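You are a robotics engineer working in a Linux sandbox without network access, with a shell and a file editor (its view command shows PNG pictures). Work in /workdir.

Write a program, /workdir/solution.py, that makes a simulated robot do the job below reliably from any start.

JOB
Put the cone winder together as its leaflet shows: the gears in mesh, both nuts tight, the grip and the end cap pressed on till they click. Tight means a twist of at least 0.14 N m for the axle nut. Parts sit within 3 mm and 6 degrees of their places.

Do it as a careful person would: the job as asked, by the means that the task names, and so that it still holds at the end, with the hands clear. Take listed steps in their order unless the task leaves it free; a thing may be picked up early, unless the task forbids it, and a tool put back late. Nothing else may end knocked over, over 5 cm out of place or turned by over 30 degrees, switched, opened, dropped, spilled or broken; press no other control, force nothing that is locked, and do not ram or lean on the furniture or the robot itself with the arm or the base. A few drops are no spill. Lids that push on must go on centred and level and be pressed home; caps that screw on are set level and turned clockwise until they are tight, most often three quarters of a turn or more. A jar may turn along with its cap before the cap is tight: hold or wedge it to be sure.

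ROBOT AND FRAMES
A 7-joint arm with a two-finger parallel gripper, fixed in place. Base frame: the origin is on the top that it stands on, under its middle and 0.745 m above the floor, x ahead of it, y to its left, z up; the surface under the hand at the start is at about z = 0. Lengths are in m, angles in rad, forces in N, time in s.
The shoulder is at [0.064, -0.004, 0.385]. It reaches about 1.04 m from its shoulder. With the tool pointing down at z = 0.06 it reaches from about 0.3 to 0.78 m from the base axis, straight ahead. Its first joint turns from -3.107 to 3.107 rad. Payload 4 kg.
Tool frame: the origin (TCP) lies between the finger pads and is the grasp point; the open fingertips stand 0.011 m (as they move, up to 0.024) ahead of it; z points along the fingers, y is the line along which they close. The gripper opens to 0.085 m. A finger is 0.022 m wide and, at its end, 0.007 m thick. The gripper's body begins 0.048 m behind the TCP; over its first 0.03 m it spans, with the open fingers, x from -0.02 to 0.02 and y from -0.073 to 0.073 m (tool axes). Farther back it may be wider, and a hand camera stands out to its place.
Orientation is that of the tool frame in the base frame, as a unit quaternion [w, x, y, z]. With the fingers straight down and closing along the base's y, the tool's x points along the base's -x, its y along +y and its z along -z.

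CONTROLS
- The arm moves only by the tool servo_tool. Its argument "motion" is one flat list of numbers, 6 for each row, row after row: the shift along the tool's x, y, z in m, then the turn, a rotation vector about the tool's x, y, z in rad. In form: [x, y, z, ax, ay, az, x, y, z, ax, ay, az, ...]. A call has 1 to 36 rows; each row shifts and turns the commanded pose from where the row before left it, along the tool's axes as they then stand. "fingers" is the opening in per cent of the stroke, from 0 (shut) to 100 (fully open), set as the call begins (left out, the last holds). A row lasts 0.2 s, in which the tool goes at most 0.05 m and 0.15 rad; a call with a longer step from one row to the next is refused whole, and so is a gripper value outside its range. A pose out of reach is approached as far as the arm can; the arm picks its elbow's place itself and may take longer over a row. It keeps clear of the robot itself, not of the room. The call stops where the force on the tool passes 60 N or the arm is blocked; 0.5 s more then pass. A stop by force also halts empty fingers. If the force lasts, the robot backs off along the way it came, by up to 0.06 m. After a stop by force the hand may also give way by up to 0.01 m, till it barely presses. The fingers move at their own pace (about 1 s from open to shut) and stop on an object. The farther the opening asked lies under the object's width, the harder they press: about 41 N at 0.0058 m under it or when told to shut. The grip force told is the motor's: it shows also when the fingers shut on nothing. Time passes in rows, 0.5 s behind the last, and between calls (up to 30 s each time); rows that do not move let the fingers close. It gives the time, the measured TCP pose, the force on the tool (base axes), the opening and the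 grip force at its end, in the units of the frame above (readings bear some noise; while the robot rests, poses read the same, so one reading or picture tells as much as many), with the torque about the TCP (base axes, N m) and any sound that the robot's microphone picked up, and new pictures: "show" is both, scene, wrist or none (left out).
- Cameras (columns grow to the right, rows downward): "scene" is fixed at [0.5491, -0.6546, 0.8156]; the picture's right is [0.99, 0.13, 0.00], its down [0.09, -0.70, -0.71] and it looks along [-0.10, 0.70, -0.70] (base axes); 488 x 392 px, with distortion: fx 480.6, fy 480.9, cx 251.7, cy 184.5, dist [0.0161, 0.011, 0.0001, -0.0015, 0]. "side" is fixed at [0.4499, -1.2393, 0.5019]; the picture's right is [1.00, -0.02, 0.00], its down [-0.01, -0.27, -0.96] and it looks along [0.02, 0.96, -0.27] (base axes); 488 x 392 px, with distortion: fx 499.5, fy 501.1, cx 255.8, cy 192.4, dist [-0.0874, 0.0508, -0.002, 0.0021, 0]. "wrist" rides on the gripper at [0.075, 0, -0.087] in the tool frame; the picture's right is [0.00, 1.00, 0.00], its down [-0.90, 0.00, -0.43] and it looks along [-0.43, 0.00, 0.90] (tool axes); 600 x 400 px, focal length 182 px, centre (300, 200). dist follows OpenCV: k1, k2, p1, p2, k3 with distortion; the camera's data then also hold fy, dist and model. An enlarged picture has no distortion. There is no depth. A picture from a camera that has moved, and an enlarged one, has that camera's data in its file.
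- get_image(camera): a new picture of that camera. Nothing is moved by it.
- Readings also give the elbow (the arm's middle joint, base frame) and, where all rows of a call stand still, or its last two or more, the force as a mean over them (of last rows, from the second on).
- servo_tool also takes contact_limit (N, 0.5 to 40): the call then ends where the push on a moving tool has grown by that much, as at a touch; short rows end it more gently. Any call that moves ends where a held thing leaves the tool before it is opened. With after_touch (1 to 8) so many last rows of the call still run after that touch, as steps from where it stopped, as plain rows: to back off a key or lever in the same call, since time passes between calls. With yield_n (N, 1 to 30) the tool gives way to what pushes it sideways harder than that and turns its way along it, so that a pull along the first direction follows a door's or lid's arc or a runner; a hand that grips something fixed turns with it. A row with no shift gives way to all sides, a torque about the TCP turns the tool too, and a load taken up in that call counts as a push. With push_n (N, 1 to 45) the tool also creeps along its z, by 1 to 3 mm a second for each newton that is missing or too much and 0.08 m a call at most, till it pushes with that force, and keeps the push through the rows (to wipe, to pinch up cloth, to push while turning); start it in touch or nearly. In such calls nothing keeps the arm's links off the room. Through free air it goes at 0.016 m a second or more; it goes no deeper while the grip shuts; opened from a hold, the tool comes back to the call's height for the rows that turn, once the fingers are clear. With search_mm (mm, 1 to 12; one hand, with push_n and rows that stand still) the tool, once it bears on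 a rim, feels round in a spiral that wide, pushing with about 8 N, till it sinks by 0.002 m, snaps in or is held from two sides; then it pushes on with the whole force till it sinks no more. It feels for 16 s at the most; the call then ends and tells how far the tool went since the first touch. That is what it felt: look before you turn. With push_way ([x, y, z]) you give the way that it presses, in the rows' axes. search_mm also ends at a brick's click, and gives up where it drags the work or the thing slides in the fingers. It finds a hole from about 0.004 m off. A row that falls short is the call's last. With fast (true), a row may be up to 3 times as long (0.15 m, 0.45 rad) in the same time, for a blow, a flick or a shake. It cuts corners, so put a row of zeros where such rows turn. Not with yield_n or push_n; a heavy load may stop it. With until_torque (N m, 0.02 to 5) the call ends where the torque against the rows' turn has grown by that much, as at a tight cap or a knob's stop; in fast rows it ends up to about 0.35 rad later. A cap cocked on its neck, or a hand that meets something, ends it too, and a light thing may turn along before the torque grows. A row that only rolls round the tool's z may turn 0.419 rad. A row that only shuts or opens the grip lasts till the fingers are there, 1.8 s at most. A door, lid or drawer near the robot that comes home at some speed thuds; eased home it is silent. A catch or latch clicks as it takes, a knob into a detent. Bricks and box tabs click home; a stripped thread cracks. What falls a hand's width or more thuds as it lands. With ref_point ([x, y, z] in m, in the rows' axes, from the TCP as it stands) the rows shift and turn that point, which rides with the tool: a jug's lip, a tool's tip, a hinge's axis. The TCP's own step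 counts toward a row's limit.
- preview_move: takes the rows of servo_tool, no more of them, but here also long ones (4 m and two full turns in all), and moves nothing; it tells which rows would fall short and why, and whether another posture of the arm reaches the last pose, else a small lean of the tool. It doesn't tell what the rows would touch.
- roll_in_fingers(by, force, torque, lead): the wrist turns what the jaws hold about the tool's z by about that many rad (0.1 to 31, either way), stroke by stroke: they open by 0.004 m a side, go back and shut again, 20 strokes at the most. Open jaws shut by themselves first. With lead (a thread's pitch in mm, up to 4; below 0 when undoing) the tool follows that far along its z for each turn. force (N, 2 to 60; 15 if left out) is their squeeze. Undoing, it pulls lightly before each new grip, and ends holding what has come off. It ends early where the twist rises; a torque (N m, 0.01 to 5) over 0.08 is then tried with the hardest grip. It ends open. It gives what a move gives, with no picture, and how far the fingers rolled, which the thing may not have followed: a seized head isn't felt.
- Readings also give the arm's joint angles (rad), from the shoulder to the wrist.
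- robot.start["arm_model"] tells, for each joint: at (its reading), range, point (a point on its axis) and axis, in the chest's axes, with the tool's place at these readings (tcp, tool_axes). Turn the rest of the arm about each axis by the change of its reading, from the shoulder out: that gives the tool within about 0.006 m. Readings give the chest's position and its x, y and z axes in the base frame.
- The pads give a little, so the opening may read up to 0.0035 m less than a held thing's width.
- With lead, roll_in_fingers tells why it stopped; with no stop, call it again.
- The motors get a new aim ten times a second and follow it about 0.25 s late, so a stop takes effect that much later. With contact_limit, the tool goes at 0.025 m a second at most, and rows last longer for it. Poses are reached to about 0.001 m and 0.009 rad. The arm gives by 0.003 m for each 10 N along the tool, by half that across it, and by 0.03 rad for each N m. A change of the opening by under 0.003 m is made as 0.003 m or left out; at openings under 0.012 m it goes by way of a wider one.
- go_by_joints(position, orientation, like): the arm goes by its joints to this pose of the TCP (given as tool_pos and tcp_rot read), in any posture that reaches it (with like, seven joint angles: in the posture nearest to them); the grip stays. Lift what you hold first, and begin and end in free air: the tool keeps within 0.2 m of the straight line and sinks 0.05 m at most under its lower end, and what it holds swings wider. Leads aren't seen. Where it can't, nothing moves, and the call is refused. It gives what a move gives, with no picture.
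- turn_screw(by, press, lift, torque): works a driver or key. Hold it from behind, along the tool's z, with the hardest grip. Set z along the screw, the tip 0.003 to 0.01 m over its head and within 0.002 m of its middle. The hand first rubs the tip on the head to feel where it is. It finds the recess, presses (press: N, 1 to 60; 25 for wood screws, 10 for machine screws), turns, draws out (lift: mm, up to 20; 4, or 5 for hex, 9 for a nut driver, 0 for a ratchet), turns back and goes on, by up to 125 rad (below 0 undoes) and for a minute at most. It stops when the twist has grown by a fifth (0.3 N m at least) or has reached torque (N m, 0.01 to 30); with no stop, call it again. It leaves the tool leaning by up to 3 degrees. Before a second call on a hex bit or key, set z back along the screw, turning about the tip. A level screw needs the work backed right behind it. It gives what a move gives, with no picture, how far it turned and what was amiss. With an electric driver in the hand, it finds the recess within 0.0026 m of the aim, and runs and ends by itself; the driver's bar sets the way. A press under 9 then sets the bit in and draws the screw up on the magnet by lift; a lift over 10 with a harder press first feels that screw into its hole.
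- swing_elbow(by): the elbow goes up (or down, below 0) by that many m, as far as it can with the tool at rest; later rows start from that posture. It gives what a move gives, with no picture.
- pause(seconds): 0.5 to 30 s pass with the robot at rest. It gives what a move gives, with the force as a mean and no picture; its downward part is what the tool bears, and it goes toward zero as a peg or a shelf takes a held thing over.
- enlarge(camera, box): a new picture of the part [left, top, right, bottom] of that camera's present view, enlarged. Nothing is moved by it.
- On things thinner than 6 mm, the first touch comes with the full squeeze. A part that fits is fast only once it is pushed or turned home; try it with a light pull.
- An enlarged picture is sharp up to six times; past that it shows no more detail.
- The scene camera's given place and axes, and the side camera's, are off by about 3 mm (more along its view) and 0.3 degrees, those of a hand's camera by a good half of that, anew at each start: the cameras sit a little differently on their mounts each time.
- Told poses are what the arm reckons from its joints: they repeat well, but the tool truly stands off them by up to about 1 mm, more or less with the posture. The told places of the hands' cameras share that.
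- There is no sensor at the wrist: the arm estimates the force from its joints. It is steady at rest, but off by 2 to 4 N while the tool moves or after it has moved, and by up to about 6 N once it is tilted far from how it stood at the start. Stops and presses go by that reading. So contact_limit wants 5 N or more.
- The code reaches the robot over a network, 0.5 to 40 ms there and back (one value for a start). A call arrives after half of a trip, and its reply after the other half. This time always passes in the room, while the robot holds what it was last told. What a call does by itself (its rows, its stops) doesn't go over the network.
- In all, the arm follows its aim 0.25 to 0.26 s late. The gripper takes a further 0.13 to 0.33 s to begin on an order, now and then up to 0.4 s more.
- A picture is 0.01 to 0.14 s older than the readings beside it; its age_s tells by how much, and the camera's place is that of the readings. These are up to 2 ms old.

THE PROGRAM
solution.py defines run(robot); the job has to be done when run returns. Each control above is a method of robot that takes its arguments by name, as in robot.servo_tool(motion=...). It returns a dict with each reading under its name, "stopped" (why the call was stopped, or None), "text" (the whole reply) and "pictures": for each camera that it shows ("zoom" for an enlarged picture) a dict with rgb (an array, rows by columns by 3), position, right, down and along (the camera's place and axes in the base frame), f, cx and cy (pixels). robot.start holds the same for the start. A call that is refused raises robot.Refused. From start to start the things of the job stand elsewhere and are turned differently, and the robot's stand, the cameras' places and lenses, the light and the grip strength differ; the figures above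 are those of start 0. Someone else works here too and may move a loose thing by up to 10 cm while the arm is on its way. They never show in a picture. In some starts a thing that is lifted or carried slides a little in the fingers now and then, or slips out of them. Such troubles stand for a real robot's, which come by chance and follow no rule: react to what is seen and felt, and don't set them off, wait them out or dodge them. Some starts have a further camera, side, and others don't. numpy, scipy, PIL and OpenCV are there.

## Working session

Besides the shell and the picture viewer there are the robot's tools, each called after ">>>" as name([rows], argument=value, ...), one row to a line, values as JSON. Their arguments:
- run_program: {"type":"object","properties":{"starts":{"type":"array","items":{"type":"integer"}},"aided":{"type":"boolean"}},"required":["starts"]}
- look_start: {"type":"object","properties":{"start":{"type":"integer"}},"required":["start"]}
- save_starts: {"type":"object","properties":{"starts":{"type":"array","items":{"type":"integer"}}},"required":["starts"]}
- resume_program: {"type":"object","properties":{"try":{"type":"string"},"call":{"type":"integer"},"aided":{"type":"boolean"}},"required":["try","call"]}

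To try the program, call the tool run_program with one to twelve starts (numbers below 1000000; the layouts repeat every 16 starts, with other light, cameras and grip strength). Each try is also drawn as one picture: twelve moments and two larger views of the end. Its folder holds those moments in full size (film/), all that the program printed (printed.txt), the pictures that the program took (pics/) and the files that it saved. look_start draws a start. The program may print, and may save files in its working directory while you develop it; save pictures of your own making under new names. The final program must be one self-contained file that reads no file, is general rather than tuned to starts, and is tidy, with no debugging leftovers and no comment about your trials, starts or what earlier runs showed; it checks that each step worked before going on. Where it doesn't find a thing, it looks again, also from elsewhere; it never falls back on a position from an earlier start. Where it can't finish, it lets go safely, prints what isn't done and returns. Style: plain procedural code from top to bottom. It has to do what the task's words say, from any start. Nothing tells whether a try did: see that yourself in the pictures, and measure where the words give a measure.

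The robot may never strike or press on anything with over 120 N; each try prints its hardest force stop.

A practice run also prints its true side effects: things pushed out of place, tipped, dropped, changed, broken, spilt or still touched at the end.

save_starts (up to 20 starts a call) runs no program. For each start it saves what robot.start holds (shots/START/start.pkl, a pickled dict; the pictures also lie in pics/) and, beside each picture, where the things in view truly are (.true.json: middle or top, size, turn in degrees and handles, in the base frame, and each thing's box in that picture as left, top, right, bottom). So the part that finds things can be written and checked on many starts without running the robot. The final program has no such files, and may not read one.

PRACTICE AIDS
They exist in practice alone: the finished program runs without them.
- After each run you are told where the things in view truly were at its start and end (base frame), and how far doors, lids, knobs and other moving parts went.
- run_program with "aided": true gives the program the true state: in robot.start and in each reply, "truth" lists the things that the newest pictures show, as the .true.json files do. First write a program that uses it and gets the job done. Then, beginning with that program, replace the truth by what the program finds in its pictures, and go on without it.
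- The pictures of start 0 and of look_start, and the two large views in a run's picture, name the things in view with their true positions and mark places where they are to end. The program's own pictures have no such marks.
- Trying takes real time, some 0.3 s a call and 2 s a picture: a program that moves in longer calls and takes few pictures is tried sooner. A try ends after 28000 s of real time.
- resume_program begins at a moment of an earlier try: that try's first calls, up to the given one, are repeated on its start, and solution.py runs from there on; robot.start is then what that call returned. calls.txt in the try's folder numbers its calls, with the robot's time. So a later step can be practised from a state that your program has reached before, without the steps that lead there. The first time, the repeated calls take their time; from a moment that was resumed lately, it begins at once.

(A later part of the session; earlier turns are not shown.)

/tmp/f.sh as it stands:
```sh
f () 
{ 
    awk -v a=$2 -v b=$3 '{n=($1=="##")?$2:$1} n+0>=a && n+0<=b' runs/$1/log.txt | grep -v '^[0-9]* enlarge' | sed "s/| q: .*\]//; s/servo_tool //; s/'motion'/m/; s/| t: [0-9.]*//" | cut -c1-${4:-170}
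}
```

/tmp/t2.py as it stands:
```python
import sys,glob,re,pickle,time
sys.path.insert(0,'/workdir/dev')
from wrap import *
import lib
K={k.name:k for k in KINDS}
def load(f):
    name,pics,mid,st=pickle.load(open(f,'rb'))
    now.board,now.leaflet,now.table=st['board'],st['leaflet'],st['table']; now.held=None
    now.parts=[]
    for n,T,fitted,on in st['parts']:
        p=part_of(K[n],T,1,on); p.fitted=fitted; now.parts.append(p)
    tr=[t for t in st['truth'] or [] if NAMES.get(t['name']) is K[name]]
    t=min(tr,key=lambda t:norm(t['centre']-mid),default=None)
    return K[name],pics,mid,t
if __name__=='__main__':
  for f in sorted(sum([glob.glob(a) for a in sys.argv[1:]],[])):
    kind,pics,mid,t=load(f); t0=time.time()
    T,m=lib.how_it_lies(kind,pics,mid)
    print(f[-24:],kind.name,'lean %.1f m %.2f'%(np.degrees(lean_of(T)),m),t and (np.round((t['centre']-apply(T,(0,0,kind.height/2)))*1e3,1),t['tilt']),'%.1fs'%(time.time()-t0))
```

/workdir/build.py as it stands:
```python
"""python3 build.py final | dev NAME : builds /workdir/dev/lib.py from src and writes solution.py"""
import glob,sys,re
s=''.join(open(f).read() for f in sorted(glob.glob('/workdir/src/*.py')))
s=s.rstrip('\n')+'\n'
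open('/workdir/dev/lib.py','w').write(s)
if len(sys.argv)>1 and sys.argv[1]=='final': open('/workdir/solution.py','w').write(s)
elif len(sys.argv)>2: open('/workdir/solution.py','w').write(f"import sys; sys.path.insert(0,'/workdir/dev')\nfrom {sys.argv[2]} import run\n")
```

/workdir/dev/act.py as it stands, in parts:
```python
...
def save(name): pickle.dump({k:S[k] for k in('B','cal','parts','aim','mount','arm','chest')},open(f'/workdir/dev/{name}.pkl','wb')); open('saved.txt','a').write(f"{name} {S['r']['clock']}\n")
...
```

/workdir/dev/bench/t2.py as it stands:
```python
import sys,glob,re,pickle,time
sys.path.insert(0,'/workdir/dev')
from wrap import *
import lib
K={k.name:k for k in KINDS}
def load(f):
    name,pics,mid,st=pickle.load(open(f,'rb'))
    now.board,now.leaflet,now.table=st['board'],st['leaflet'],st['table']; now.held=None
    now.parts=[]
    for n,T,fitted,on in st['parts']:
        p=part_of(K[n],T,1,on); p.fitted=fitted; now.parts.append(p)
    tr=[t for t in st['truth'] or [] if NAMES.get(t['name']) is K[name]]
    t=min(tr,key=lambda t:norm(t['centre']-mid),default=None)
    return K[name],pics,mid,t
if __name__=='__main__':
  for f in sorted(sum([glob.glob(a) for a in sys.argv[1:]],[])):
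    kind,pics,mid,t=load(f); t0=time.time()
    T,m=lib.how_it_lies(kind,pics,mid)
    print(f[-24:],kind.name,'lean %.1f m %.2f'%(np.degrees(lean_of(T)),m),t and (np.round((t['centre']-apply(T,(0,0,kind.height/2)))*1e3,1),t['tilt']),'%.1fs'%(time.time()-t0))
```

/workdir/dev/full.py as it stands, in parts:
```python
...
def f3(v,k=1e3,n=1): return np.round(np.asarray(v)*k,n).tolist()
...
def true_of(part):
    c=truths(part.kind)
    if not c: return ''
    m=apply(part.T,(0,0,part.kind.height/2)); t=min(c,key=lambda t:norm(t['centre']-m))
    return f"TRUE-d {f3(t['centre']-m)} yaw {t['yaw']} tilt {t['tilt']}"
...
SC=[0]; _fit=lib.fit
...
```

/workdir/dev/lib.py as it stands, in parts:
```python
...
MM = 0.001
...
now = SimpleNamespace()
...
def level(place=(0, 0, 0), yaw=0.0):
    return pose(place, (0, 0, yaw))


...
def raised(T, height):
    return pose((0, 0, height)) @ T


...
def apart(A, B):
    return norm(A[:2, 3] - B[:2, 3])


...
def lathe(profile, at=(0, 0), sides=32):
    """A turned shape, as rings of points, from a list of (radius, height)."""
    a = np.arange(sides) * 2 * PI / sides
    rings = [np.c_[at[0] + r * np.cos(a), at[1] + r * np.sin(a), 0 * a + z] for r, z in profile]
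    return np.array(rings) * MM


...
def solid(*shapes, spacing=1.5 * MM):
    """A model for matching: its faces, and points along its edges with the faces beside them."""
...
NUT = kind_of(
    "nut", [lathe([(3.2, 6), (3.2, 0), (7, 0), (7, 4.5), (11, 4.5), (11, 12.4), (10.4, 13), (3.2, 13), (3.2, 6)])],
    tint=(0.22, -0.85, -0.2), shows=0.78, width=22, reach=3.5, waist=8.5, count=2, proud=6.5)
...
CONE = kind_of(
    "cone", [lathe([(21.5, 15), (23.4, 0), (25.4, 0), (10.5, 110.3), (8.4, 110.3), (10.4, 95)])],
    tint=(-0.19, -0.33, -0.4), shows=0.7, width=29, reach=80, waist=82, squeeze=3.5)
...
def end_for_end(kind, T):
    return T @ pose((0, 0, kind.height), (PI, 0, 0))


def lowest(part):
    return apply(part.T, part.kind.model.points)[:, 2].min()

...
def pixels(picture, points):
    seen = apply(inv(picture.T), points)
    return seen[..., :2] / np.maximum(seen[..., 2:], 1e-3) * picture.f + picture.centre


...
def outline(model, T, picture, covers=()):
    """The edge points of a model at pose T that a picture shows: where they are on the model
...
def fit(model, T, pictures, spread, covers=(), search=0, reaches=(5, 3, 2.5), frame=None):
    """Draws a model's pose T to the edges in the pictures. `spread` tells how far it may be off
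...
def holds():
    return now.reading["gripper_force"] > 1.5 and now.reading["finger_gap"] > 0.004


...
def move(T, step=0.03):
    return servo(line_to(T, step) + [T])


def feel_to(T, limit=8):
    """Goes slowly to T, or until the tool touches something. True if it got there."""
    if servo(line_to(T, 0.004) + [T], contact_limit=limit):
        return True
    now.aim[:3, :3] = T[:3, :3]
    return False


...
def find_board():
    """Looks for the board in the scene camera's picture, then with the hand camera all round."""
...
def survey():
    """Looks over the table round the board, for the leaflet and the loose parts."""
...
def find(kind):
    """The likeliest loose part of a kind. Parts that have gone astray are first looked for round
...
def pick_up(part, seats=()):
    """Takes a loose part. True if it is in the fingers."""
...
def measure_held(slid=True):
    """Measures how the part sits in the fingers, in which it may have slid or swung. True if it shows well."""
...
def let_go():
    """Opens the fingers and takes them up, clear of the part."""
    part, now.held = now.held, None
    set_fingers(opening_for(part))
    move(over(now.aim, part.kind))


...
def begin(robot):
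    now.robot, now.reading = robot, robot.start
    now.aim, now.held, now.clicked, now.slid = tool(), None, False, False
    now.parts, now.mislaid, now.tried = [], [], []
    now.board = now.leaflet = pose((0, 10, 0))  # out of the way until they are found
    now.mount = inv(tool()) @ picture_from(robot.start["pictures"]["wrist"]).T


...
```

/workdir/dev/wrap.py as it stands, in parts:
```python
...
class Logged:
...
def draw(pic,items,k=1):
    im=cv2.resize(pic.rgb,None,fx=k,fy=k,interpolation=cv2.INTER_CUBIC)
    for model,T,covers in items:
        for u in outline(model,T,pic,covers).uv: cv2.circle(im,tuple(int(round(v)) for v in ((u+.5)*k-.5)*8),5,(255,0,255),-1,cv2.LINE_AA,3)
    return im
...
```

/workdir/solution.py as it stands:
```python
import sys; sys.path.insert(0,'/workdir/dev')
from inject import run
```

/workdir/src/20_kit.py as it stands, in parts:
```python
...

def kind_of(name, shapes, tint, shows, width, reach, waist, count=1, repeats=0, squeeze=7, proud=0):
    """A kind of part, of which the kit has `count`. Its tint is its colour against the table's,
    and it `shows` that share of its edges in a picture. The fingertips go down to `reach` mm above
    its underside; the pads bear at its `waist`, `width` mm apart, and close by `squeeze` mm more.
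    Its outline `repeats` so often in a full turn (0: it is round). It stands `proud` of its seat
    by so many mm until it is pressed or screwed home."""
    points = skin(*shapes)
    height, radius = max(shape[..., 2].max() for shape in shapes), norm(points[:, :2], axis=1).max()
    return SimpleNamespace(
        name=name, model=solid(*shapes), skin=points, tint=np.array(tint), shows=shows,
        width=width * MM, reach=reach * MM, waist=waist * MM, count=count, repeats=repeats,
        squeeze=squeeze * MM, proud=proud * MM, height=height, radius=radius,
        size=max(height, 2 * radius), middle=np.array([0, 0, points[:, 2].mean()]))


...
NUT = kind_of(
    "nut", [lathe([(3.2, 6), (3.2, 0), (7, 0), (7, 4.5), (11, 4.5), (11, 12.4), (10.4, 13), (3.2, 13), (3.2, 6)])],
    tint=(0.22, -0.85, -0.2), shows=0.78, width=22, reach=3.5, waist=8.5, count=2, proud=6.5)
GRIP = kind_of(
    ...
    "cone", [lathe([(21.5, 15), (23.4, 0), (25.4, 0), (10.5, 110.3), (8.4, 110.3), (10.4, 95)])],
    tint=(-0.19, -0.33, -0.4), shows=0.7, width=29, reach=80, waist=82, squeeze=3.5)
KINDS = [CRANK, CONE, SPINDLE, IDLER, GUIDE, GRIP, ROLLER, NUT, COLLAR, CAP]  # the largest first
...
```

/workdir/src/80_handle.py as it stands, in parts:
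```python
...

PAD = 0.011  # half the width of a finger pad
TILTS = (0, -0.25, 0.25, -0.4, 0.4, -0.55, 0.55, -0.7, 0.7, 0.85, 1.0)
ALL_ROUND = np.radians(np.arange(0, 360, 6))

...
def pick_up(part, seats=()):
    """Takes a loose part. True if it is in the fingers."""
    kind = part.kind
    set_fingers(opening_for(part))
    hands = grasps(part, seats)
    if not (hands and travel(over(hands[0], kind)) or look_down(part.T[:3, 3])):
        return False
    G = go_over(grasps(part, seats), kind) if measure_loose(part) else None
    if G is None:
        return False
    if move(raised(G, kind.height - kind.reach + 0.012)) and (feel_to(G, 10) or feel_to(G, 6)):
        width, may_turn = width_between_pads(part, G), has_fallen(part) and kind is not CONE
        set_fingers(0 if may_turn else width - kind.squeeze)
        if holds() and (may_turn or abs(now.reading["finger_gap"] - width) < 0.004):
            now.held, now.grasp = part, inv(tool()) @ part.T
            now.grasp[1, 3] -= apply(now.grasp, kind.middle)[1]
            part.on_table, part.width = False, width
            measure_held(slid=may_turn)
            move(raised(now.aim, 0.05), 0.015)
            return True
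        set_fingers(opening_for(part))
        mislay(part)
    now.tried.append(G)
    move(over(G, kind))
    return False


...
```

```bash
cd /workdir && . /tmp/f.sh; f 038_start205 962 972 200; echo; f 028_start112 470 483 200; echo; f 028_start117 494 506 200; cat dev/drops.py
```

```text
962 go_by_joints {} t: 2173.5 | p: [0.5487, 0.0809, 0.1638] | F: [-0.3, -1.9, 0.9] | gap: 0.0389 | grip: 0.1 
963 {m: 2} t: 2174.4 | p: [0.5488, 0.0808, 0.1639] | F: [-0.3, -2.0, 0.9] | gap: 0.0389 | grip: 0.0 
964 preview_move {m: 1} every row is in reach
## 964 2174 go_over [655] cone -> T[548.7, 80.6, 103.8] yaw -168.0 lean 180.0
965 {m: 2} t: 2175.4 | p: [0.5486, 0.081, 0.1459] | F: [0.0, -2.4, 0.9] | gap: 0.0389 | grip: 0.0 
966 {m: 12, 'contact_limit': 10} t: 2178.3 | p: [0.5485, 0.0806, 0.1044] | F: [0.1, -2.2, 0.6] | gap: 0.0389 | grip: 0.1 
967 {m: 1, 'fingers': 30.0} t: 2179.6 | p: [0.5485, 0.0806, 0.1044] | F: [0.1, -2.2, 0.7] | gap: 0.028 | grip: 4.4 
## 968 2180 measure_held -> True score 0.86 grasp [-0.3, 0.4, 104.4] d [-0.4, 0.1, -0.0] [-0.0, 0.0, -0.0] TRUE-d [0.8, 0.2, -0.2] yaw 131.0 tilt 0 dbg 127
969 {m: 5} t: 2181.2 | p: [0.5489, 0.0805, 0.1543] | F: [-1.0, -1.3, -1.2] | gap: 0.028 | grip: 4.3 
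## 969 2181 pick_up cone [60] -> True
970 {m: 5} t: 2182.9 | p: [0.5488, 0.0803, 0.2606] | F: [0.4, -1.9, 0.0] | gap: 0.028 | grip: 4.9 
971 go_by_joints {} t: 2185.2 | p: [0.3966, 0.2889, 0.26] | F: [-0.5, -2.7, 0.1] | gap: 0.0241 | grip: 0.0  | heard: thud | stopped: the held thing left the tool; the commanded pose is now the measure
## 971 2185 mislay cone -> None
972 {m: 3} t: 2186.3 | p: [0.3963, 0.2887, 0.2903] | F: [-0.4, -0.9, -0.1] | gap: 0.0241 | grip: 0.0 

470 go_by_joints {} t: 988.6 | p: [0.3885, -0.1503, 0.1641] | F: [0.6, 1.2, -0.7] | gap: 0.0436 | grip: 0.1 
471 {m: 2} t: 989.6 | p: [0.3885, -0.1503, 0.1641] | F: [0.7, 1.4, -0.7] | gap: 0.0436 | grip: 0.1 
## 473 990 measure_part cone -> True T[388.0, -150.3, 0.0] yaw -0.0 lean 0.0 TRUE-d [-0.0, 0.3, -0.1] yaw 150.0 tilt 0 dbg 60
474 go_by_joints {} t: 991.5 | p: [0.3885, -0.1503, 0.1641] | F: [0.7, 1.3, -0.6] | gap: 0.0436 | grip: 0.2 
475 {m: 2} t: 992.4 | p: [0.3885, -0.1503, 0.1641] | F: [0.6, 1.3, -0.6] | gap: 0.0436 | grip: 0.2 
476 preview_move {m: 1} every row is in reach
## 476 992 go_over [462] cone -> T[388.0, -150.3, 103.8] yaw 156.0 lean 180.0
477 {m: 2} t: 993.3 | p: [0.3876, -0.1501, 0.1463] | F: [1.2, 2.3, -1.1] | gap: 0.0436 | grip: 0.2 
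478 {m: 12, 'contact_limit': 10} t: 996.3 | p: [0.3879, -0.1506, 0.1042] | F: [1.4, 2.5, 0.7] | gap: 0.0436 | grip: 0.1 
479 {m: 1, 'fingers': 30.0} t: 997.4 | p: [0.3879, -0.1506, 0.1043] | F: [1.4, 2.7, 0.6] | gap: 0.028 | grip: 7.4 
## 480 997 measure_held 0 -> True score 0.86 grasp [-0.7, -0.3, 104.3] d [-0.2, -0.3, -0.0] [0.2, -0.0, -0.0] TRUE-d [0.3, 0.3, -0.1] yaw 150.0 tilt 0 dbg 61
481 {m: 5} t: 998.9 | p: [0.3883, -0.1502, 0.1546] | F: [0.1, 1.4, -1.4] | gap: 0.0248 | grip: 0.2  | stopped in row 5: the held thing left the tool; the commanded pose is now the measured one
482 get_image {'camera': 'scene'} 
## 482 999 pick_up cone [60] -> False
483 {m: 7} t: 1000.9 | p: [0.3877, -0.1503, 0.3206] | F: [1.3, 2.0, 0.4] | gap: 0.0252 | grip: 0.0 

494 {m: 2} t: 995.7 | p: [0.1692, -0.5356, 0.1642] | F: [-1.0, 0.0, 1.0] | gap: 0.0437 | grip: 0.0 
495 preview_move {m: 1} every row is in reach
## 495 996 go_over [527] cone -> T[169.4, -535.2, 103.8] yaw 102.0 lean 180.0
496 {m: 2} t: 996.6 | p: [0.1698, -0.5347, 0.1458] | F: [-1.0, 0.1, 1.7] | gap: 0.0437 | grip: 0.1 
497 {m: 12, 'contact_limit': 10} t: 999.5 | p: [0.1693, -0.5354, 0.1043] | F: [-1.4, -0.2, 3.1] | gap: 0.0437 | grip: 0.0 
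498 {m: 1, 'fingers': 30.0} t: 1000.9 | p: [0.1693, -0.5354, 0.1042] | F: [-1.4, -0.1, 3.0] | gap: 0.0283 | grip: 8.9 
## 499 1001 measure_held 0 -> True score 0.82 grasp [0.2, -0.0, 104.2] d [0.3, -0.0, -0.0] [0.1, 0.0, -0.0] TRUE-d [-0.1, -0.5, -0.1] yaw 13.0 tilt 0 dbg 64
500 {m: 5} t: 1002.4 | p: [0.1693, -0.5346, 0.1545] | F: [-1.0, -0.9, -0.3] | gap: 0.0283 | grip: 8.6 
## 500 1002 pick_up cone [60] -> True
501 {m: 5} t: 1003.9 | p: [0.1698, -0.5346, 0.2547] | F: [-1.0, -0.6, 1.1] | gap: 0.0256 | grip: 0.1  | heard: thud | stopped in row 4: the held thing left the tool; the commanded pose is now the meas
## 501 1004 lower_on [60] 0.1272 spindle 0.002 -> None
502 {m: 2} t: 1005.0 | p: [0.1698, -0.5347, 0.2602] | F: [-1.5, 0.1, 0.0] | gap: 0.0256 | grip: 0.0 
503 go_by_joints {} t: 1006.2 | p: [0.3016, -0.5379, 0.2598] | F: [-1.7, -1.1, 0.9] | gap: 0.0256 | grip: 0.1 
504 {m: 2} t: 1007.1 | p: [0.3016, -0.5377, 0.244] | F: [-0.4, -0.1, 0.4] | gap: 0.0256 | grip: 0.0 
505 get_image {'camera': 'scene'} 
## 505 1007 lower_on [60] 0.1272 spindle 0.002 -> None
506 {m: 4} t: 1008.5 | p: [0.3016, -0.5378, 0.3209] | F: [-1.8, -0.7, 0.9] | gap: 0.0256 | grip: 0.0 
from full import *
import full
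def one(kind,rng):
    part=lib.find(kind)
    if not lib.pick_up(part): return 'nopick'
    for _ in range(30):
        at=(rng.uniform(-.2,.2),rng.uniform(-.2,.08),0); P=apply(now.board,at)
        tilt=rng.choice([0,0,.5,.9,-.5]); G=hand_pose(P+(0,0,rng.uniform(.15,.22)),bearing_of(P)+rng.uniform(-.5,.5),tilt)
        if roughly_in_reach(G) and posture(G) is not None and lib.travel(G): break
    now.held=None; set_fingers(part.width+.02); servo([now.aim]*4); lib.mislay(part)
    now.robot.get_image(camera='scene')
    tr=[(f3(apply(inv(now.board),t['centre']),n=0),t['tilt']) for t in truths(kind)]
    log('## DROPPED',kind.name,tr); out=str(min(tr,key=lambda t:norm(np.array(t[0])[:2]/1e3-at[:2]),default=None))
    for k in range(7):
        try:
            part=lib.find(kind)
            if lean_of(part.T)<.01 and abs(part.T[2,3])<.001: part.merit=1; return out+f' ok after {k} '+true_of(part)
            if lib.pick_up(part): lib.set_down()
        except Slipped: pass
    return out+' FAILED'
def run(robot):
    robot=Logged(robot); t=time.time(); lib.begin(robot); now.board=lib.find_board(); lib.survey()
    rng=np.random.default_rng(int(abs(now.board[0,3]*1e7))%100000)
    kinds=[KINDS[i] for i in rng.permutation(10)][:5]
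    for kind in kinds:
        try: r=one(kind,rng)
        except Slipped: r='slip'
        except Exception as e: r=str(e) if isinstance(e,RuntimeError) else traceback.format_exc()[-600:]
        print(kind.name,robot.n,r); log('## RESULT',kind.name,r)
        if now.held: lib.withdraw()
    print('calls',now.robot.n,'sim',now.reading['clock'],'real',round(time.time()-t))
```

```bash
cd /workdir && for d in runs/02[6-9]* runs/03[0-68]*; do [ -f $d/log.txt ] && awk -v d=$d '/^## [0-9]* [0-9]* pick_up cone.*True/{on=1; s=d": "} on&&/grip: /{match($0,/gap: [0-9.]* \| grip: [0-9.]*/); x=substr($0,RSTART,RLENGTH); gsub(/gap: | \| grip:/,"",x); s=s" ["x"]"} on&&/^## .*(lower_on|LOST|set_down)/{print s; on=0; exit}' $d/log.txt; done | cut -c1-210 | tail -45
```

```text
runs/027_start1:  [0.0276 4.5] [0.0276 4.0] [0.0276 4.5] [0.0276 4.4] [0.0276 4.1] [0.0276 4.4] [0.0413 0.0] [0.0413 0.2]
runs/027_start2:  [0.0279 5.6] [0.0279 5.5] [0.0279 6.3] [0.0279 5.4] [0.0279 5.7] [0.0279 5.0] [0.0279 6.8]
runs/027_start6:  [0.0272 2.4] [0.0272 2.3] [0.0272 2.5] [0.0272 2.6] [0.0272 2.8] [0.0272 3.1] [0.0413 0.0] [0.0413 0.1]
runs/027_start7:  [0.0281 6.4] [0.0281 6.7] [0.0281 7.1] [0.0281 6.7] [0.0281 6.4] [0.0281 7.2] [0.0281 6.8]
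runs/027_start8:  [0.028 6.3] [0.028 6.0] [0.028 5.6] [0.028 5.9] [0.028 6.6] [0.028 6.0] [0.028 5.7]
runs/028_start112:  [0.0284 8.9] [0.0284 9.0] [0.0284 8.5] [0.0284 8.7] [0.0284 8.9] [0.0284 8.6] [0.0408 0.1] [0.0408 0.0]
runs/028_start115:  [0.0277 4.5] [0.0277 3.5] [0.0277 4.6] [0.0277 4.5] [0.0277 5.1] [0.0277 5.2] [0.0417 0.1] [0.0417 0.0]
runs/028_start117:  [0.0279 7.9] [0.0279 7.8] [0.0279 8.2] [0.0279 7.7] [0.0279 7.2] [0.0279 7.9] [0.0407 0.0] [0.0407 0.0]
runs/028_start123:  [0.028 5.0] [0.028 5.3] [0.028 5.2] [0.028 5.4] [0.028 5.2] [0.028 5.6] [0.0417 0.0] [0.0417 0.1]
runs/028_start125:  [0.0283 7.3] [0.0283 7.9] [0.0283 7.8] [0.0283 7.5] [0.0283 7.3] [0.0283 7.5] [0.0283 7.4]
runs/028_start127:  [0.0283 8.1] [0.0283 7.7] [0.0283 8.1] [0.0283 8.2] [0.0279 7.7] [0.0279 7.6] [0.0279 8.0] [0.0279 7.9]
runs/030_start145:  [0.0304 5.9] [0.0304 5.3] [0.0304 5.7] [0.0304 5.5] [0.0304 5.0] [0.0304 5.1] [0.0439 0.1] [0.0439 0.1]
runs/030_start147:  [0.0275 4.0] [0.0275 4.0] [0.0275 4.2] [0.0493 0.0] [0.0493 0.1] [0.0493 0.0] [0.0493 0.1] [0.0493 0.1] [0.0493 0.2] [0.0493 0.0] [0.0493 0.1] [0.0493 0.0] [0.0493 0.0] [0.0493 0.2] [0.0493 
runs/031_start150:  [0.0277 4.8] [0.0277 4.9] [0.0277 4.7] [0.0277 4.3] [0.0277 5.0] [0.0277 4.9] [0.0416 0.1] [0.0416 0.0]
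runs/031_start156:  [0.0276 6.7] [0.04 0.2]
runs/032_start161:  [0.0284 12.6] [0.0284 12.1] [0.0403 0.0]
runs/032_start165:  [0.0281 6.7] [0.0281 6.4] [0.0405 0.0]
runs/032_start172:  [0.0272 7.1] [0.0272 7.2] [0.0388 0.1]
runs/036_start176:  [0.0285 9.4] [0.0285 8.8] [0.0285 8.2] [0.0285 8.8] [0.0285 8.8] [0.0288 8.9] [0.0391 0.0] [0.0391 0.1]
runs/036_start178:  [0.0277 10.5] [0.0277 11.5] [0.0277 10.8] [0.0277 10.6] [0.0277 11.0] [0.0277 10.7] [0.0277 10.6]
runs/036_start179:  [0.0276 9.7] [0.0276 9.8] [0.0276 9.3] [0.0276 8.9] [0.0276 9.5] [0.0276 10.1] [0.0385 0.1] [0.0385 0.0]
runs/036_start180:  [0.0281 7.2] [0.0281 7.2] [0.0281 7.2] [0.0281 7.7] [0.0281 7.5] [0.0281 7.6] [0.0281 6.9] [0.0281 7.6]
runs/036_start182:  [0.0275 7.3] [0.0275 7.5] [0.0269 2.9] [0.0269 3.4] [0.0269 2.6] [0.0272 3.3] [0.0388 0.1] [0.0388 0.1]
runs/036_start184:  [0.0281 6.8] [0.0281 7.3] [0.0281 7.6] [0.0281 7.6] [0.0281 7.5] [0.0281 7.3] [0.0281 7.6]
runs/036_start188:  [0.0273 5.2] [0.0273 4.8] [0.0273 4.6] [0.0273 4.9] [0.0273 4.2] [0.0273 4.7] [0.0273 4.5]
runs/036_start189:  [0.0283 7.0] [0.0283 6.5] [0.0283 7.3] [0.0281 6.5] [0.0281 6.9] [0.0281 7.0] [0.0281 6.7]
runs/038_start193:  [0.0279 8.1] [0.0279 8.5] [0.0279 8.1] [0.0279 8.4] [0.0279 8.2] [0.0279 8.9] [0.0384 0.1] [0.0384 0.0]
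runs/038_start199:  [0.0281 5.1] [0.0408 0.1]
runs/038_start201:  [0.0284 6.6] [0.0284 5.9] [0.0284 6.8] [0.0284 6.6] [0.0284 6.5] [0.0284 6.7] [0.0284 6.4]
runs/038_start205:  [0.028 4.9] [0.0241 0.0]
```

```bash
cd /workdir && cat > dev/cone.py <<'E'
from full import *
import full
def run(robot):
    robot=Logged(robot); lib.begin(robot); now.board=lib.find_board(); lib.survey()
    for sq in (5,6.5,8):
        part=lib.find(CONE); CONE.squeeze=sq*MM
        if not lib.pick_up(part): print('nopick'); continue
        r=now.reading; print(sq,'gap',r['finger_gap'],'grip',r['gripper_force'],f3(now.grasp[:3,3]))
        lib.measure_held(); print('   ',f3(now.grasp[:3,3]),round(SC[0],2),true_of(part))
        feel_to(raised(now.aim,-lowest(part)-.001),6); lib.let_go(); part.on_table=True; part.T=level(part.T[:3,3]*(1,1,0))
    move(raised(now.aim,.1)); robot.get_image(camera='scene')
E
python3 build.py dev cone
```

```text
(no output)
```

>>> run_program(starts=[209], aided=true)

```text
start 209: the program ran to its end; ended at 180 s after 98 calls; force stops 0; side effects: none; picture: runs/039_start209/film.png
truly, at the start (base frame, m): white spacer collar middle [0.398, 0.421, 0.005], turned -60.0 degrees; white spacer collar middle [0.669, 0.071, 0.005], turned 68.0 degrees; white spacer collar middle [0.703, 0.158, 0.005], turned -75.0 degrees; large crank gear middle [0.245, 0.305, 0.018], turned 0.0 degrees; dark idler gear middle [0.275, 0.407, 0.012], turned -88.0 degrees; geared spindle middle [0.697, 0.34, 0.05], turned -31.0 degrees; empty green card cone middle [0.679, 0.421, 0.055], turned -88.0 degrees; yarn guide middle [0.525, 0.404, 0.053], turned -19.0 degrees; blue tension roller middle [0.587, 0.156, 0.012], turned -151.0 degrees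; axle nut middle [0.39, 0.124, 0.007], turned 11.0 degrees; axle nut middle [0.467, 0.419, 0.007], turned 154.0 degrees; red crank grip middle [0.33, 0.251, 0.024], turned -152.0 degrees; black end cap middle [0.648, 0.209, 0.007], turned 86.0 degrees
truly, at the end (base frame, m): white spacer collar middle [0.398, 0.421, 0.005], turned -60.0 degrees; white spacer collar middle [0.669, 0.071, 0.005], turned 68.0 degrees; white spacer collar middle [0.703, 0.158, 0.005], turned -75.0 degrees; large crank gear middle [0.245, 0.305, 0.018], turned 0.0 degrees; dark idler gear middle [0.275, 0.407, 0.012], turned -88.0 degrees; geared spindle middle [0.697, 0.34, 0.05], turned -31.0 degrees; empty green card cone middle [0.679, 0.421, 0.055], turned -88.0 degrees; yarn guide middle [0.525, 0.404, 0.053], turned -19.0 degrees; blue tension roller middle [0.587, 0.156, 0.012], turned -151.0 degrees; axle nut middle [0.39, 0.124, 0.007], turned 11.0 degrees; axle nut middle [0.467, 0.419, 0.007], turned 154.0 degrees; red crank grip middle [0.33, 0.251, 0.024], turned -152.0 degrees; black end cap middle [0.648, 0.209, 0.007], turned 86.0 degrees; cone winder leaflet middle [0.5, 0.566, 0.133], turned 1.0 degrees; dark swift arm middle [0.84, 0.365, 0.01], turned 90.0 degrees; pale swift arm middle [0.9, 0.365, 0.01], turned 90.0 degrees
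5 gap 0.0279 grip 9.5 [-19.5, 0.2, 101.4]
    [-19.6, 0.2, 101.6] 0.81 TRUE-d [0.4, 0.9, -0.2] yaw -88.0 tilt 0
6.5 gap 0.0279 grip 12.0 [-19.2, 0.1, 101.8]
    [-19.2, 0.2, 102.0] 0.8 TRUE-d [0.2, 1.0, 0.2] yaw -88.0 tilt 0
8 gap 0.0279 grip 14.3 [-19.3, -0.3, 102.0]
    [-19.3, -0.0, 102.2] 0.77 TRUE-d [-0.2, 0.9, 0.5] yaw -88.0 tilt 0
```

```bash
cd /workdir && cat > /tmp/t41.py <<'E'
import sys; sys.path.insert(0,'/tmp')
from t2 import *
ims=[]
for f in sorted(glob.glob('runs/*/lie_*.pkl')):
    try: name=pickle.load(open(f,'rb'))[0]
    except Exception as e: continue
    if name!='nut': continue
    try: kind,pics,mid,t=load(f)
    except Exception as e: print(f,e); continue
    print(f,t and (t['tilt'],np.round(t['centre']*1e3),round(norm(t['centre']-mid)*1e3)))
E
python3 /tmp/t41.py
cat > /tmp/t42.py <<'E'
import sys; sys.path.insert(0,'/tmp')
from t2 import *
kind,pics,mid,t=load(sys.argv[1])
T=end_for_end(NUT,level(t['centre']-(0,0,.0065)))
T,s,_=fit(NUT.model,T,pics,[.002,.002,.0007]); print(s,T[:3,3],[outline(NUT.model,T,p).weight.sum() for p in pics])
U=level(t['centre']-(0,0,.0105)); U,s,_=fit(NUT.model,U,pics,[.002,.002,.002]); print(s,U[:3,3],[outline(NUT.model,U,p).weight.sum() for p in pics])
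rows=[]
for p in pics:
    c=pixels(p,t['centre']).astype(int)*4
    rows.append(np.hstack([draw(p,it,4)[c[1]-180:c[1]+180,c[0]-180:c[0]+180] for it in ([],[(NUT.model,T,())],[(NUT.model,U,())])]))
Image.fromarray(np.vstack(rows)).save('/tmp/n.png')
E
python3 /tmp/t42.py runs/038_start202/lie_029.pkl
```

```text
Traceback (most recent call last):
  File "/tmp/t41.py", line 10, in <module>
    print(f,t and (t['tilt'],np.round(t['centre']*1e3),round(norm(t['centre']-mid)*1e3)))
                                      ~~~~~~~~~~~^~~~
TypeError: can't multiply sequence by non-int of type 'float'
Traceback (most recent call last):
  File "/tmp/t42.py", line 4, in <module>
    T=end_for_end(NUT,level(t['centre']-(0,0,.0065)))
                            ~~~~~~~~~~~^~~~~~~~~~~~
TypeError: unsupported operand type(s) for -: 'list' and 'tuple'
```

View /tmp/n.png

```text
The path /tmp/n.png does not exist. Please provide a valid path.
```

```bash
cd /workdir && sed -i "s/t\['centre'\]\*1e3/np.array(t['centre'])*1e3/" /tmp/t41.py && sed -i "s/^kind,pics,mid,t=load(sys.argv\[1\])/kind,pics,mid,t=load(sys.argv[1]); t['centre']=np.array(t['centre'])/" /tmp/t42.py && python3 /tmp/t41.py; python3 /tmp/t42.py runs/038_start202/lie_029.pkl
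```

```text
runs/029_start140/lie_034.pkl (0, array([511., 170.,   7.]), 4)
runs/030_start145/lie_011.pkl (0, array([619., 351.,  25.]), 1)
runs/030_start145/lie_016.pkl (0, array([516.,  90.,   7.]), 11)
runs/030_start146/lie_069.pkl (0, array([564., 298.,  25.]), 9)
runs/030_start146/lie_074.pkl (0, array([526., 145.,   7.]), 14)
runs/030_start147/lie_020.pkl (180, array([ 211., -732.,    7.]), 4)
runs/031_start148/lie_012.pkl (0, array([ 405., -317.,    7.]), 2)
runs/031_start149/lie_058.pkl (0, array([ 438., -392.,    7.]), 6)
runs/031_start150/lie_035.pkl (0, array([135., 361.,   7.]), 2)
runs/031_start152/lie_065.pkl (0, array([ 202., -327.,    7.]), 5)
runs/031_start156/lie_047.pkl (0, array([276.,  37.,   7.]), 9)
runs/031_start156/lie_051.pkl (0, array([400.,  69.,   7.]), 3)
runs/031_start156/lie_059.pkl (0, array([152., 525.,   7.]), 3)
runs/032_start161/lie_024.pkl (0, array([466., 419.,   7.]), 10)
runs/032_start161/lie_032.pkl (46, array([352., 228.,   9.]), 7)
runs/032_start161/lie_037.pkl (0, array([520.,  89.,   7.]), 1)
runs/032_start168/lie_038.pkl (2, array([ 281., -322.,   45.]), 2)
runs/032_start172/lie_036.pkl (90, array([244., 195.,  10.]), 2)
runs/032_start172/lie_042.pkl (0, array([529., 119.,   7.]), 5)
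runs/032_start173/lie_030.pkl (0, array([359., 425.,   7.]), 5)
runs/032_start173/lie_033.pkl (0, array([360., 426.,   7.]), 3)
runs/032_start173/lie_041.pkl (0, array([517., 425.,   7.]), 2)
runs/036_start176/lie_029.pkl (0, array([339., 249.,   7.]), 2)
runs/036_start184/lie_036.pkl (0, array([ 147., -389.,    7.]), 3)
runs/036_start188/lie_040.pkl (0, array([536., 120.,   7.]), 5)
runs/038_start201/lie_063.pkl (0, array([292., 147.,   7.]), 6)
runs/038_start201/lie_071.pkl (0, array([352., 159.,   7.]), 11)
runs/038_start202/lie_029.pkl (180, array([500., 218.,   7.]), 13)
runs/038_start202/lie_035.pkl (180, array([347., 320.,  59.]), 8)
0.6881517288893255 [0.49938645 0.21734799 0.01387253] [np.float64(522.870072019474), np.float64(522.8134193140551)]
0.7550789628801879 [ 0.49950295  0.21697445 -0.00345752] [np.float64(511.9324720510509), np.float64(507.7231484122101)]
```

View /tmp/n.png

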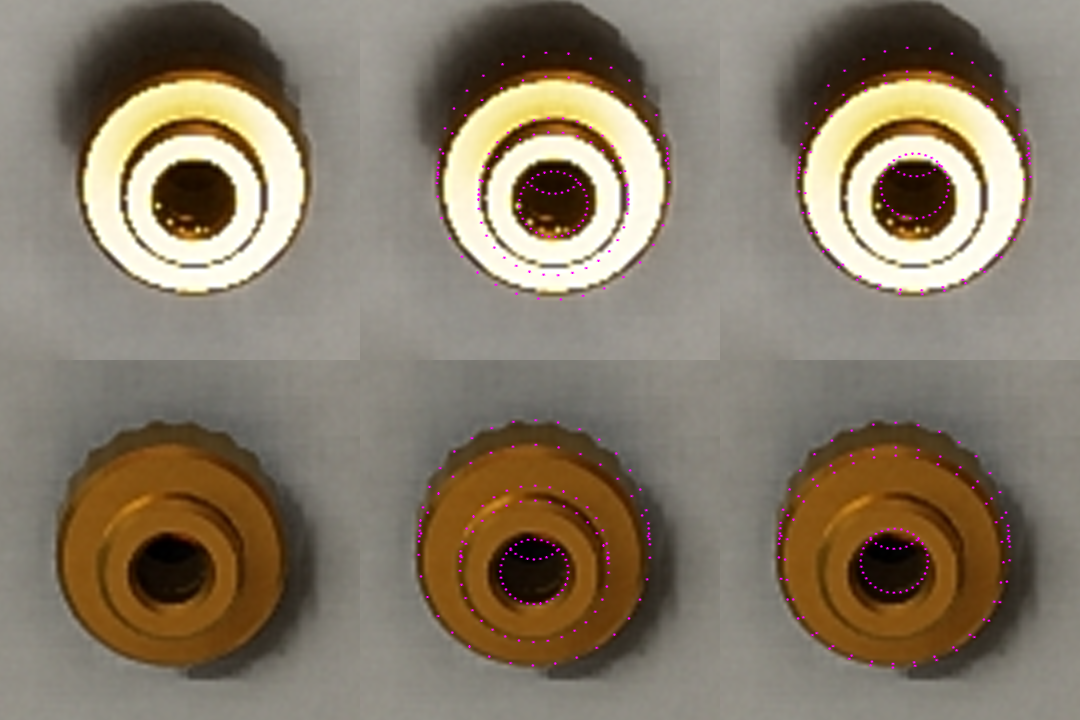

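```bash
cd /workdir && cat > /tmp/t43.py <<'E'
import sys; sys.path.insert(0,'/tmp')
from t2 import *
import itertools
cases=[load(f) for f in ('runs/038_start202/lie_029.pkl','runs/030_start147/lie_020.pkl')]
def sc(prof):
    m=solid(lathe(prof)); out=[]
    for kind,pics,mid,t in cases:
        T=end_for_end(NUT,level(np.array(t['centre'])-(0,0,.0065)))
        T,s,_=fit(m,T,pics,[.002,.002,.0007]); out.append(s)
    return np.round(out,3)
for rb in (6,6.3,6.6,7):
  for h in (3.5,4.5):
    for bore in (3.2,4):
      for ch in (0,.6):
        prof=[(3.2,6),(bore,0),(rb,0),(rb,h)]+([(11-ch,h),(11,h+ch)] if ch else [(11,h)])+[(11,12.4),(10.4,13),(3.2,13),(3.2,6)]
        print(rb,h,bore,ch,sc(prof))
E
python3 /tmp/t43.py
```

```text
6 3.5 3.2 0 [0.719 0.64 ]
6 3.5 3.2 0.6 [0.766 0.672]
6 3.5 4 0 [0.72  0.638]
6 3.5 4 0.6 [0.763 0.66 ]
6 4.5 3.2 0 [0.712 0.671]
6 4.5 3.2 0.6 [0.754 0.674]
6 4.5 4 0 [0.707 0.66 ]
6 4.5 4 0.6 [0.755 0.674]
6.3 3.5 3.2 0 [0.687 0.651]
6.3 3.5 3.2 0.6 [0.744 0.676]
6.3 3.5 4 0 [0.666 0.65 ]
6.3 3.5 4 0.6 [0.739 0.665]
6.3 4.5 3.2 0 [0.692 0.674]
6.3 4.5 3.2 0.6 [0.748 0.672]
6.3 4.5 4 0 [0.711 0.659]
6.3 4.5 4 0.6 [0.745 0.672]
6.6 3.5 3.2 0 [0.68  0.636]
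6.6 3.5 3.2 0.6 [0.723 0.671]
6.6 3.5 4 0 [0.666 0.636]
6.6 3.5 4 0.6 [0.709 0.661]
6.6 4.5 3.2 0 [0.705 0.667]
6.6 4.5 3.2 0.6 [0.741 0.659]
6.6 4.5 4 0 [0.687 0.654]
6.6 4.5 4 0.6 [0.726 0.653]
7 3.5 3.2 0 [0.697 0.662]
7 3.5 3.2 0.6 [0.736 0.662]
7 3.5 4 0 [0.697 0.633]
7 3.5 4 0.6 [0.734 0.65 ]
7 4.5 3.2 0 [0.688 0.676]
7 4.5 3.2 0.6 [0.742 0.659]
7 4.5 4 0 [0.698 0.656]
7 4.5 4 0.6 [0.743 0.645]
```

```bash
cd /workdir && cp -r src /tmp/src_v038 && python3 - <<'E'
import re
p='src/20_kit.py'; s=open(p).read()
s=s.replace('''    "nut", [lathe([(3.2, 6), (3.2, 0), (7, 0), (7, 4.5), (11, 4.5), (11, 12.4), (10.4, 13), (3.2, 13), (3.2, 6)])],
''','''    "nut", [lathe([(3.2, 6), (3.2, 0), (6.1, 0), (6.1, 4.5), (10.4, 4.5), (11, 5.1), (11, 12.4), (10.4, 13),
                   (3.2, 13), (3.2, 6)])],
''')
s=s.replace("count=1, repeats=0, squeeze=7, proud=0):","count=1, repeats=0, proud=0):")
s=s.replace('''    its underside; the pads bear at its `waist`, `width` mm apart, and close by `squeeze` mm more.
    Its outline `repeats` so often in a full turn (0: it is round). It stands `proud` of its seat
    by so many mm until it is pressed or screwed home."""''','''    its underside; the pads bear at its `waist`, `width` mm apart. Its outline `repeats` so often in
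    a full turn (0: it is round). It stands `proud` of its seat by so many mm until it is pressed or
    screwed home."""''')
s=s.replace("squeeze=squeeze * MM, proud=proud * MM,","proud=proud * MM,").replace(", squeeze=3.5)",")")
open(p,'w').write(s)
p='src/80_handle.py'; s=open(p).read()
s=s.replace("width - kind.squeeze)","width - SQUEEZE)").replace('''PAD = 0.011  # half the width of a finger pad
''','''PAD = 0.011  # half the width of a finger pad
SQUEEZE = 0.007  # how far the opening is set under a part's width to hold it
''')
open(p,'w').write(s)
E
grep -n squeeze src/*.py; python3 build.py; python3 /tmp/t41.py | awk '{print $1}' > /tmp/nuts.txt; (head -15 /tmp/nuts.txt | xargs python3 /tmp/t2.py > /tmp/a.txt &  tail -n +16 /tmp/nuts.txt | xargs python3 /tmp/t2.py > /tmp/b.txt; wait); cat /tmp/a.txt /tmp/b.txt
```

```text
029_start140/lie_034.pkl nut lean 0.0 m 1.33 (array([0.5, 0.9, 0.6]), 0) 9.7s
030_start145/lie_011.pkl nut lean 0.0 m 1.29 (array([0.5, 0.3, 1. ]), 0) 9.4s
030_start145/lie_016.pkl nut lean 0.0 m 1.19 (array([ 0.3, -0.3,  0.7]), 0) 9.0s
030_start146/lie_069.pkl nut lean 0.0 m 1.32 (array([0.3, 0.2, 0.6]), 0) 10.4s
030_start146/lie_074.pkl nut lean 0.0 m 1.19 (array([0.2, 0. , 1. ]), 0) 9.0s
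030_start147/lie_020.pkl nut lean 180.0 m 1.14 (array([-0.1, -0.2,  0.5]), 180) 10.2s
031_start148/lie_012.pkl nut lean 0.0 m 1.37 (array([-0.2,  0.2, -0. ]), 0) 9.5s
031_start149/lie_058.pkl nut lean 0.0 m 1.42 (array([ 0.3, -0.2,  0.4]), 0) 10.3s
031_start150/lie_035.pkl nut lean 0.0 m 1.36 (array([ 1.1, -1.2,  1.1]), 0) 8.6s
031_start152/lie_065.pkl nut lean 0.0 m 1.42 (array([ 0.6,  0.7, -0. ]), 0) 9.0s
031_start156/lie_047.pkl nut lean 0.0 m 1.33 (array([ 0.3, -0. ,  1.1]), 0) 9.2s
031_start156/lie_051.pkl nut lean 0.0 m 1.39 (array([-0.4,  0.1,  1.5]), 0) 10.2s
031_start156/lie_059.pkl nut lean 0.0 m 1.45 (array([ 0.1, -0.3,  1.3]), 0) 7.3s
032_start161/lie_024.pkl nut lean 0.0 m 1.38 (array([ 0.3, -1.5,  1.5]), 0) 5.5s
032_start161/lie_032.pkl nut lean 47.7 m 0.96 (array([ 0.5, -1.3,  1.3]), 46) 4.6s
032_start161/lie_037.pkl nut lean 0.0 m 1.40 (array([ 0.1, -0.6,  1.1]), 0) 9.2s
032_start168/lie_038.pkl nut lean 0.0 m 1.25 (array([-0. ,  0.3, -1. ]), 2) 11.1s
032_start172/lie_036.pkl nut lean 89.7 m 1.05 (array([-0.3,  0.7,  0.8]), 90) 8.3s
032_start172/lie_042.pkl nut lean 0.0 m 1.32 (array([0.6, 0.5, 1.6]), 0) 8.5s
032_start173/lie_030.pkl nut lean 0.0 m 1.38 (array([-1. , -0.3,  0.6]), 0) 6.8s
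032_start173/lie_033.pkl nut lean 0.0 m 1.38 (array([-0.3, -0.3,  0.4]), 0) 9.0s
032_start173/lie_041.pkl nut lean 0.0 m 1.34 (array([-0.4,  0.6, -0. ]), 0) 8.3s
036_start176/lie_029.pkl nut lean 0.0 m 1.34 (array([-1.7, -1.4,  1.5]), 0) 9.3s
036_start184/lie_036.pkl nut lean 0.0 m 1.37 (array([-1.2, -0.7,  0.9]), 0) 9.4s
036_start188/lie_040.pkl nut lean 0.0 m 1.28 (array([-0.2,  0.3,  0.9]), 0) 8.7s
038_start201/lie_063.pkl nut lean 0.0 m 1.38 (array([-0.7, -0.9,  1.5]), 0) 8.7s
038_start201/lie_071.pkl nut lean 0.0 m 1.30 (array([-0.8, -1.3,  1.3]), 0) 8.3s
038_start202/lie_029.pkl nut lean 180.0 m 1.16 (array([0.7, 1.1, 0.3]), 180) 10.2s
038_start202/lie_035.pkl nut lean 174.4 m 1.12 (array([-0.6,  1. ,  0.5]), 180) 7.4s
```

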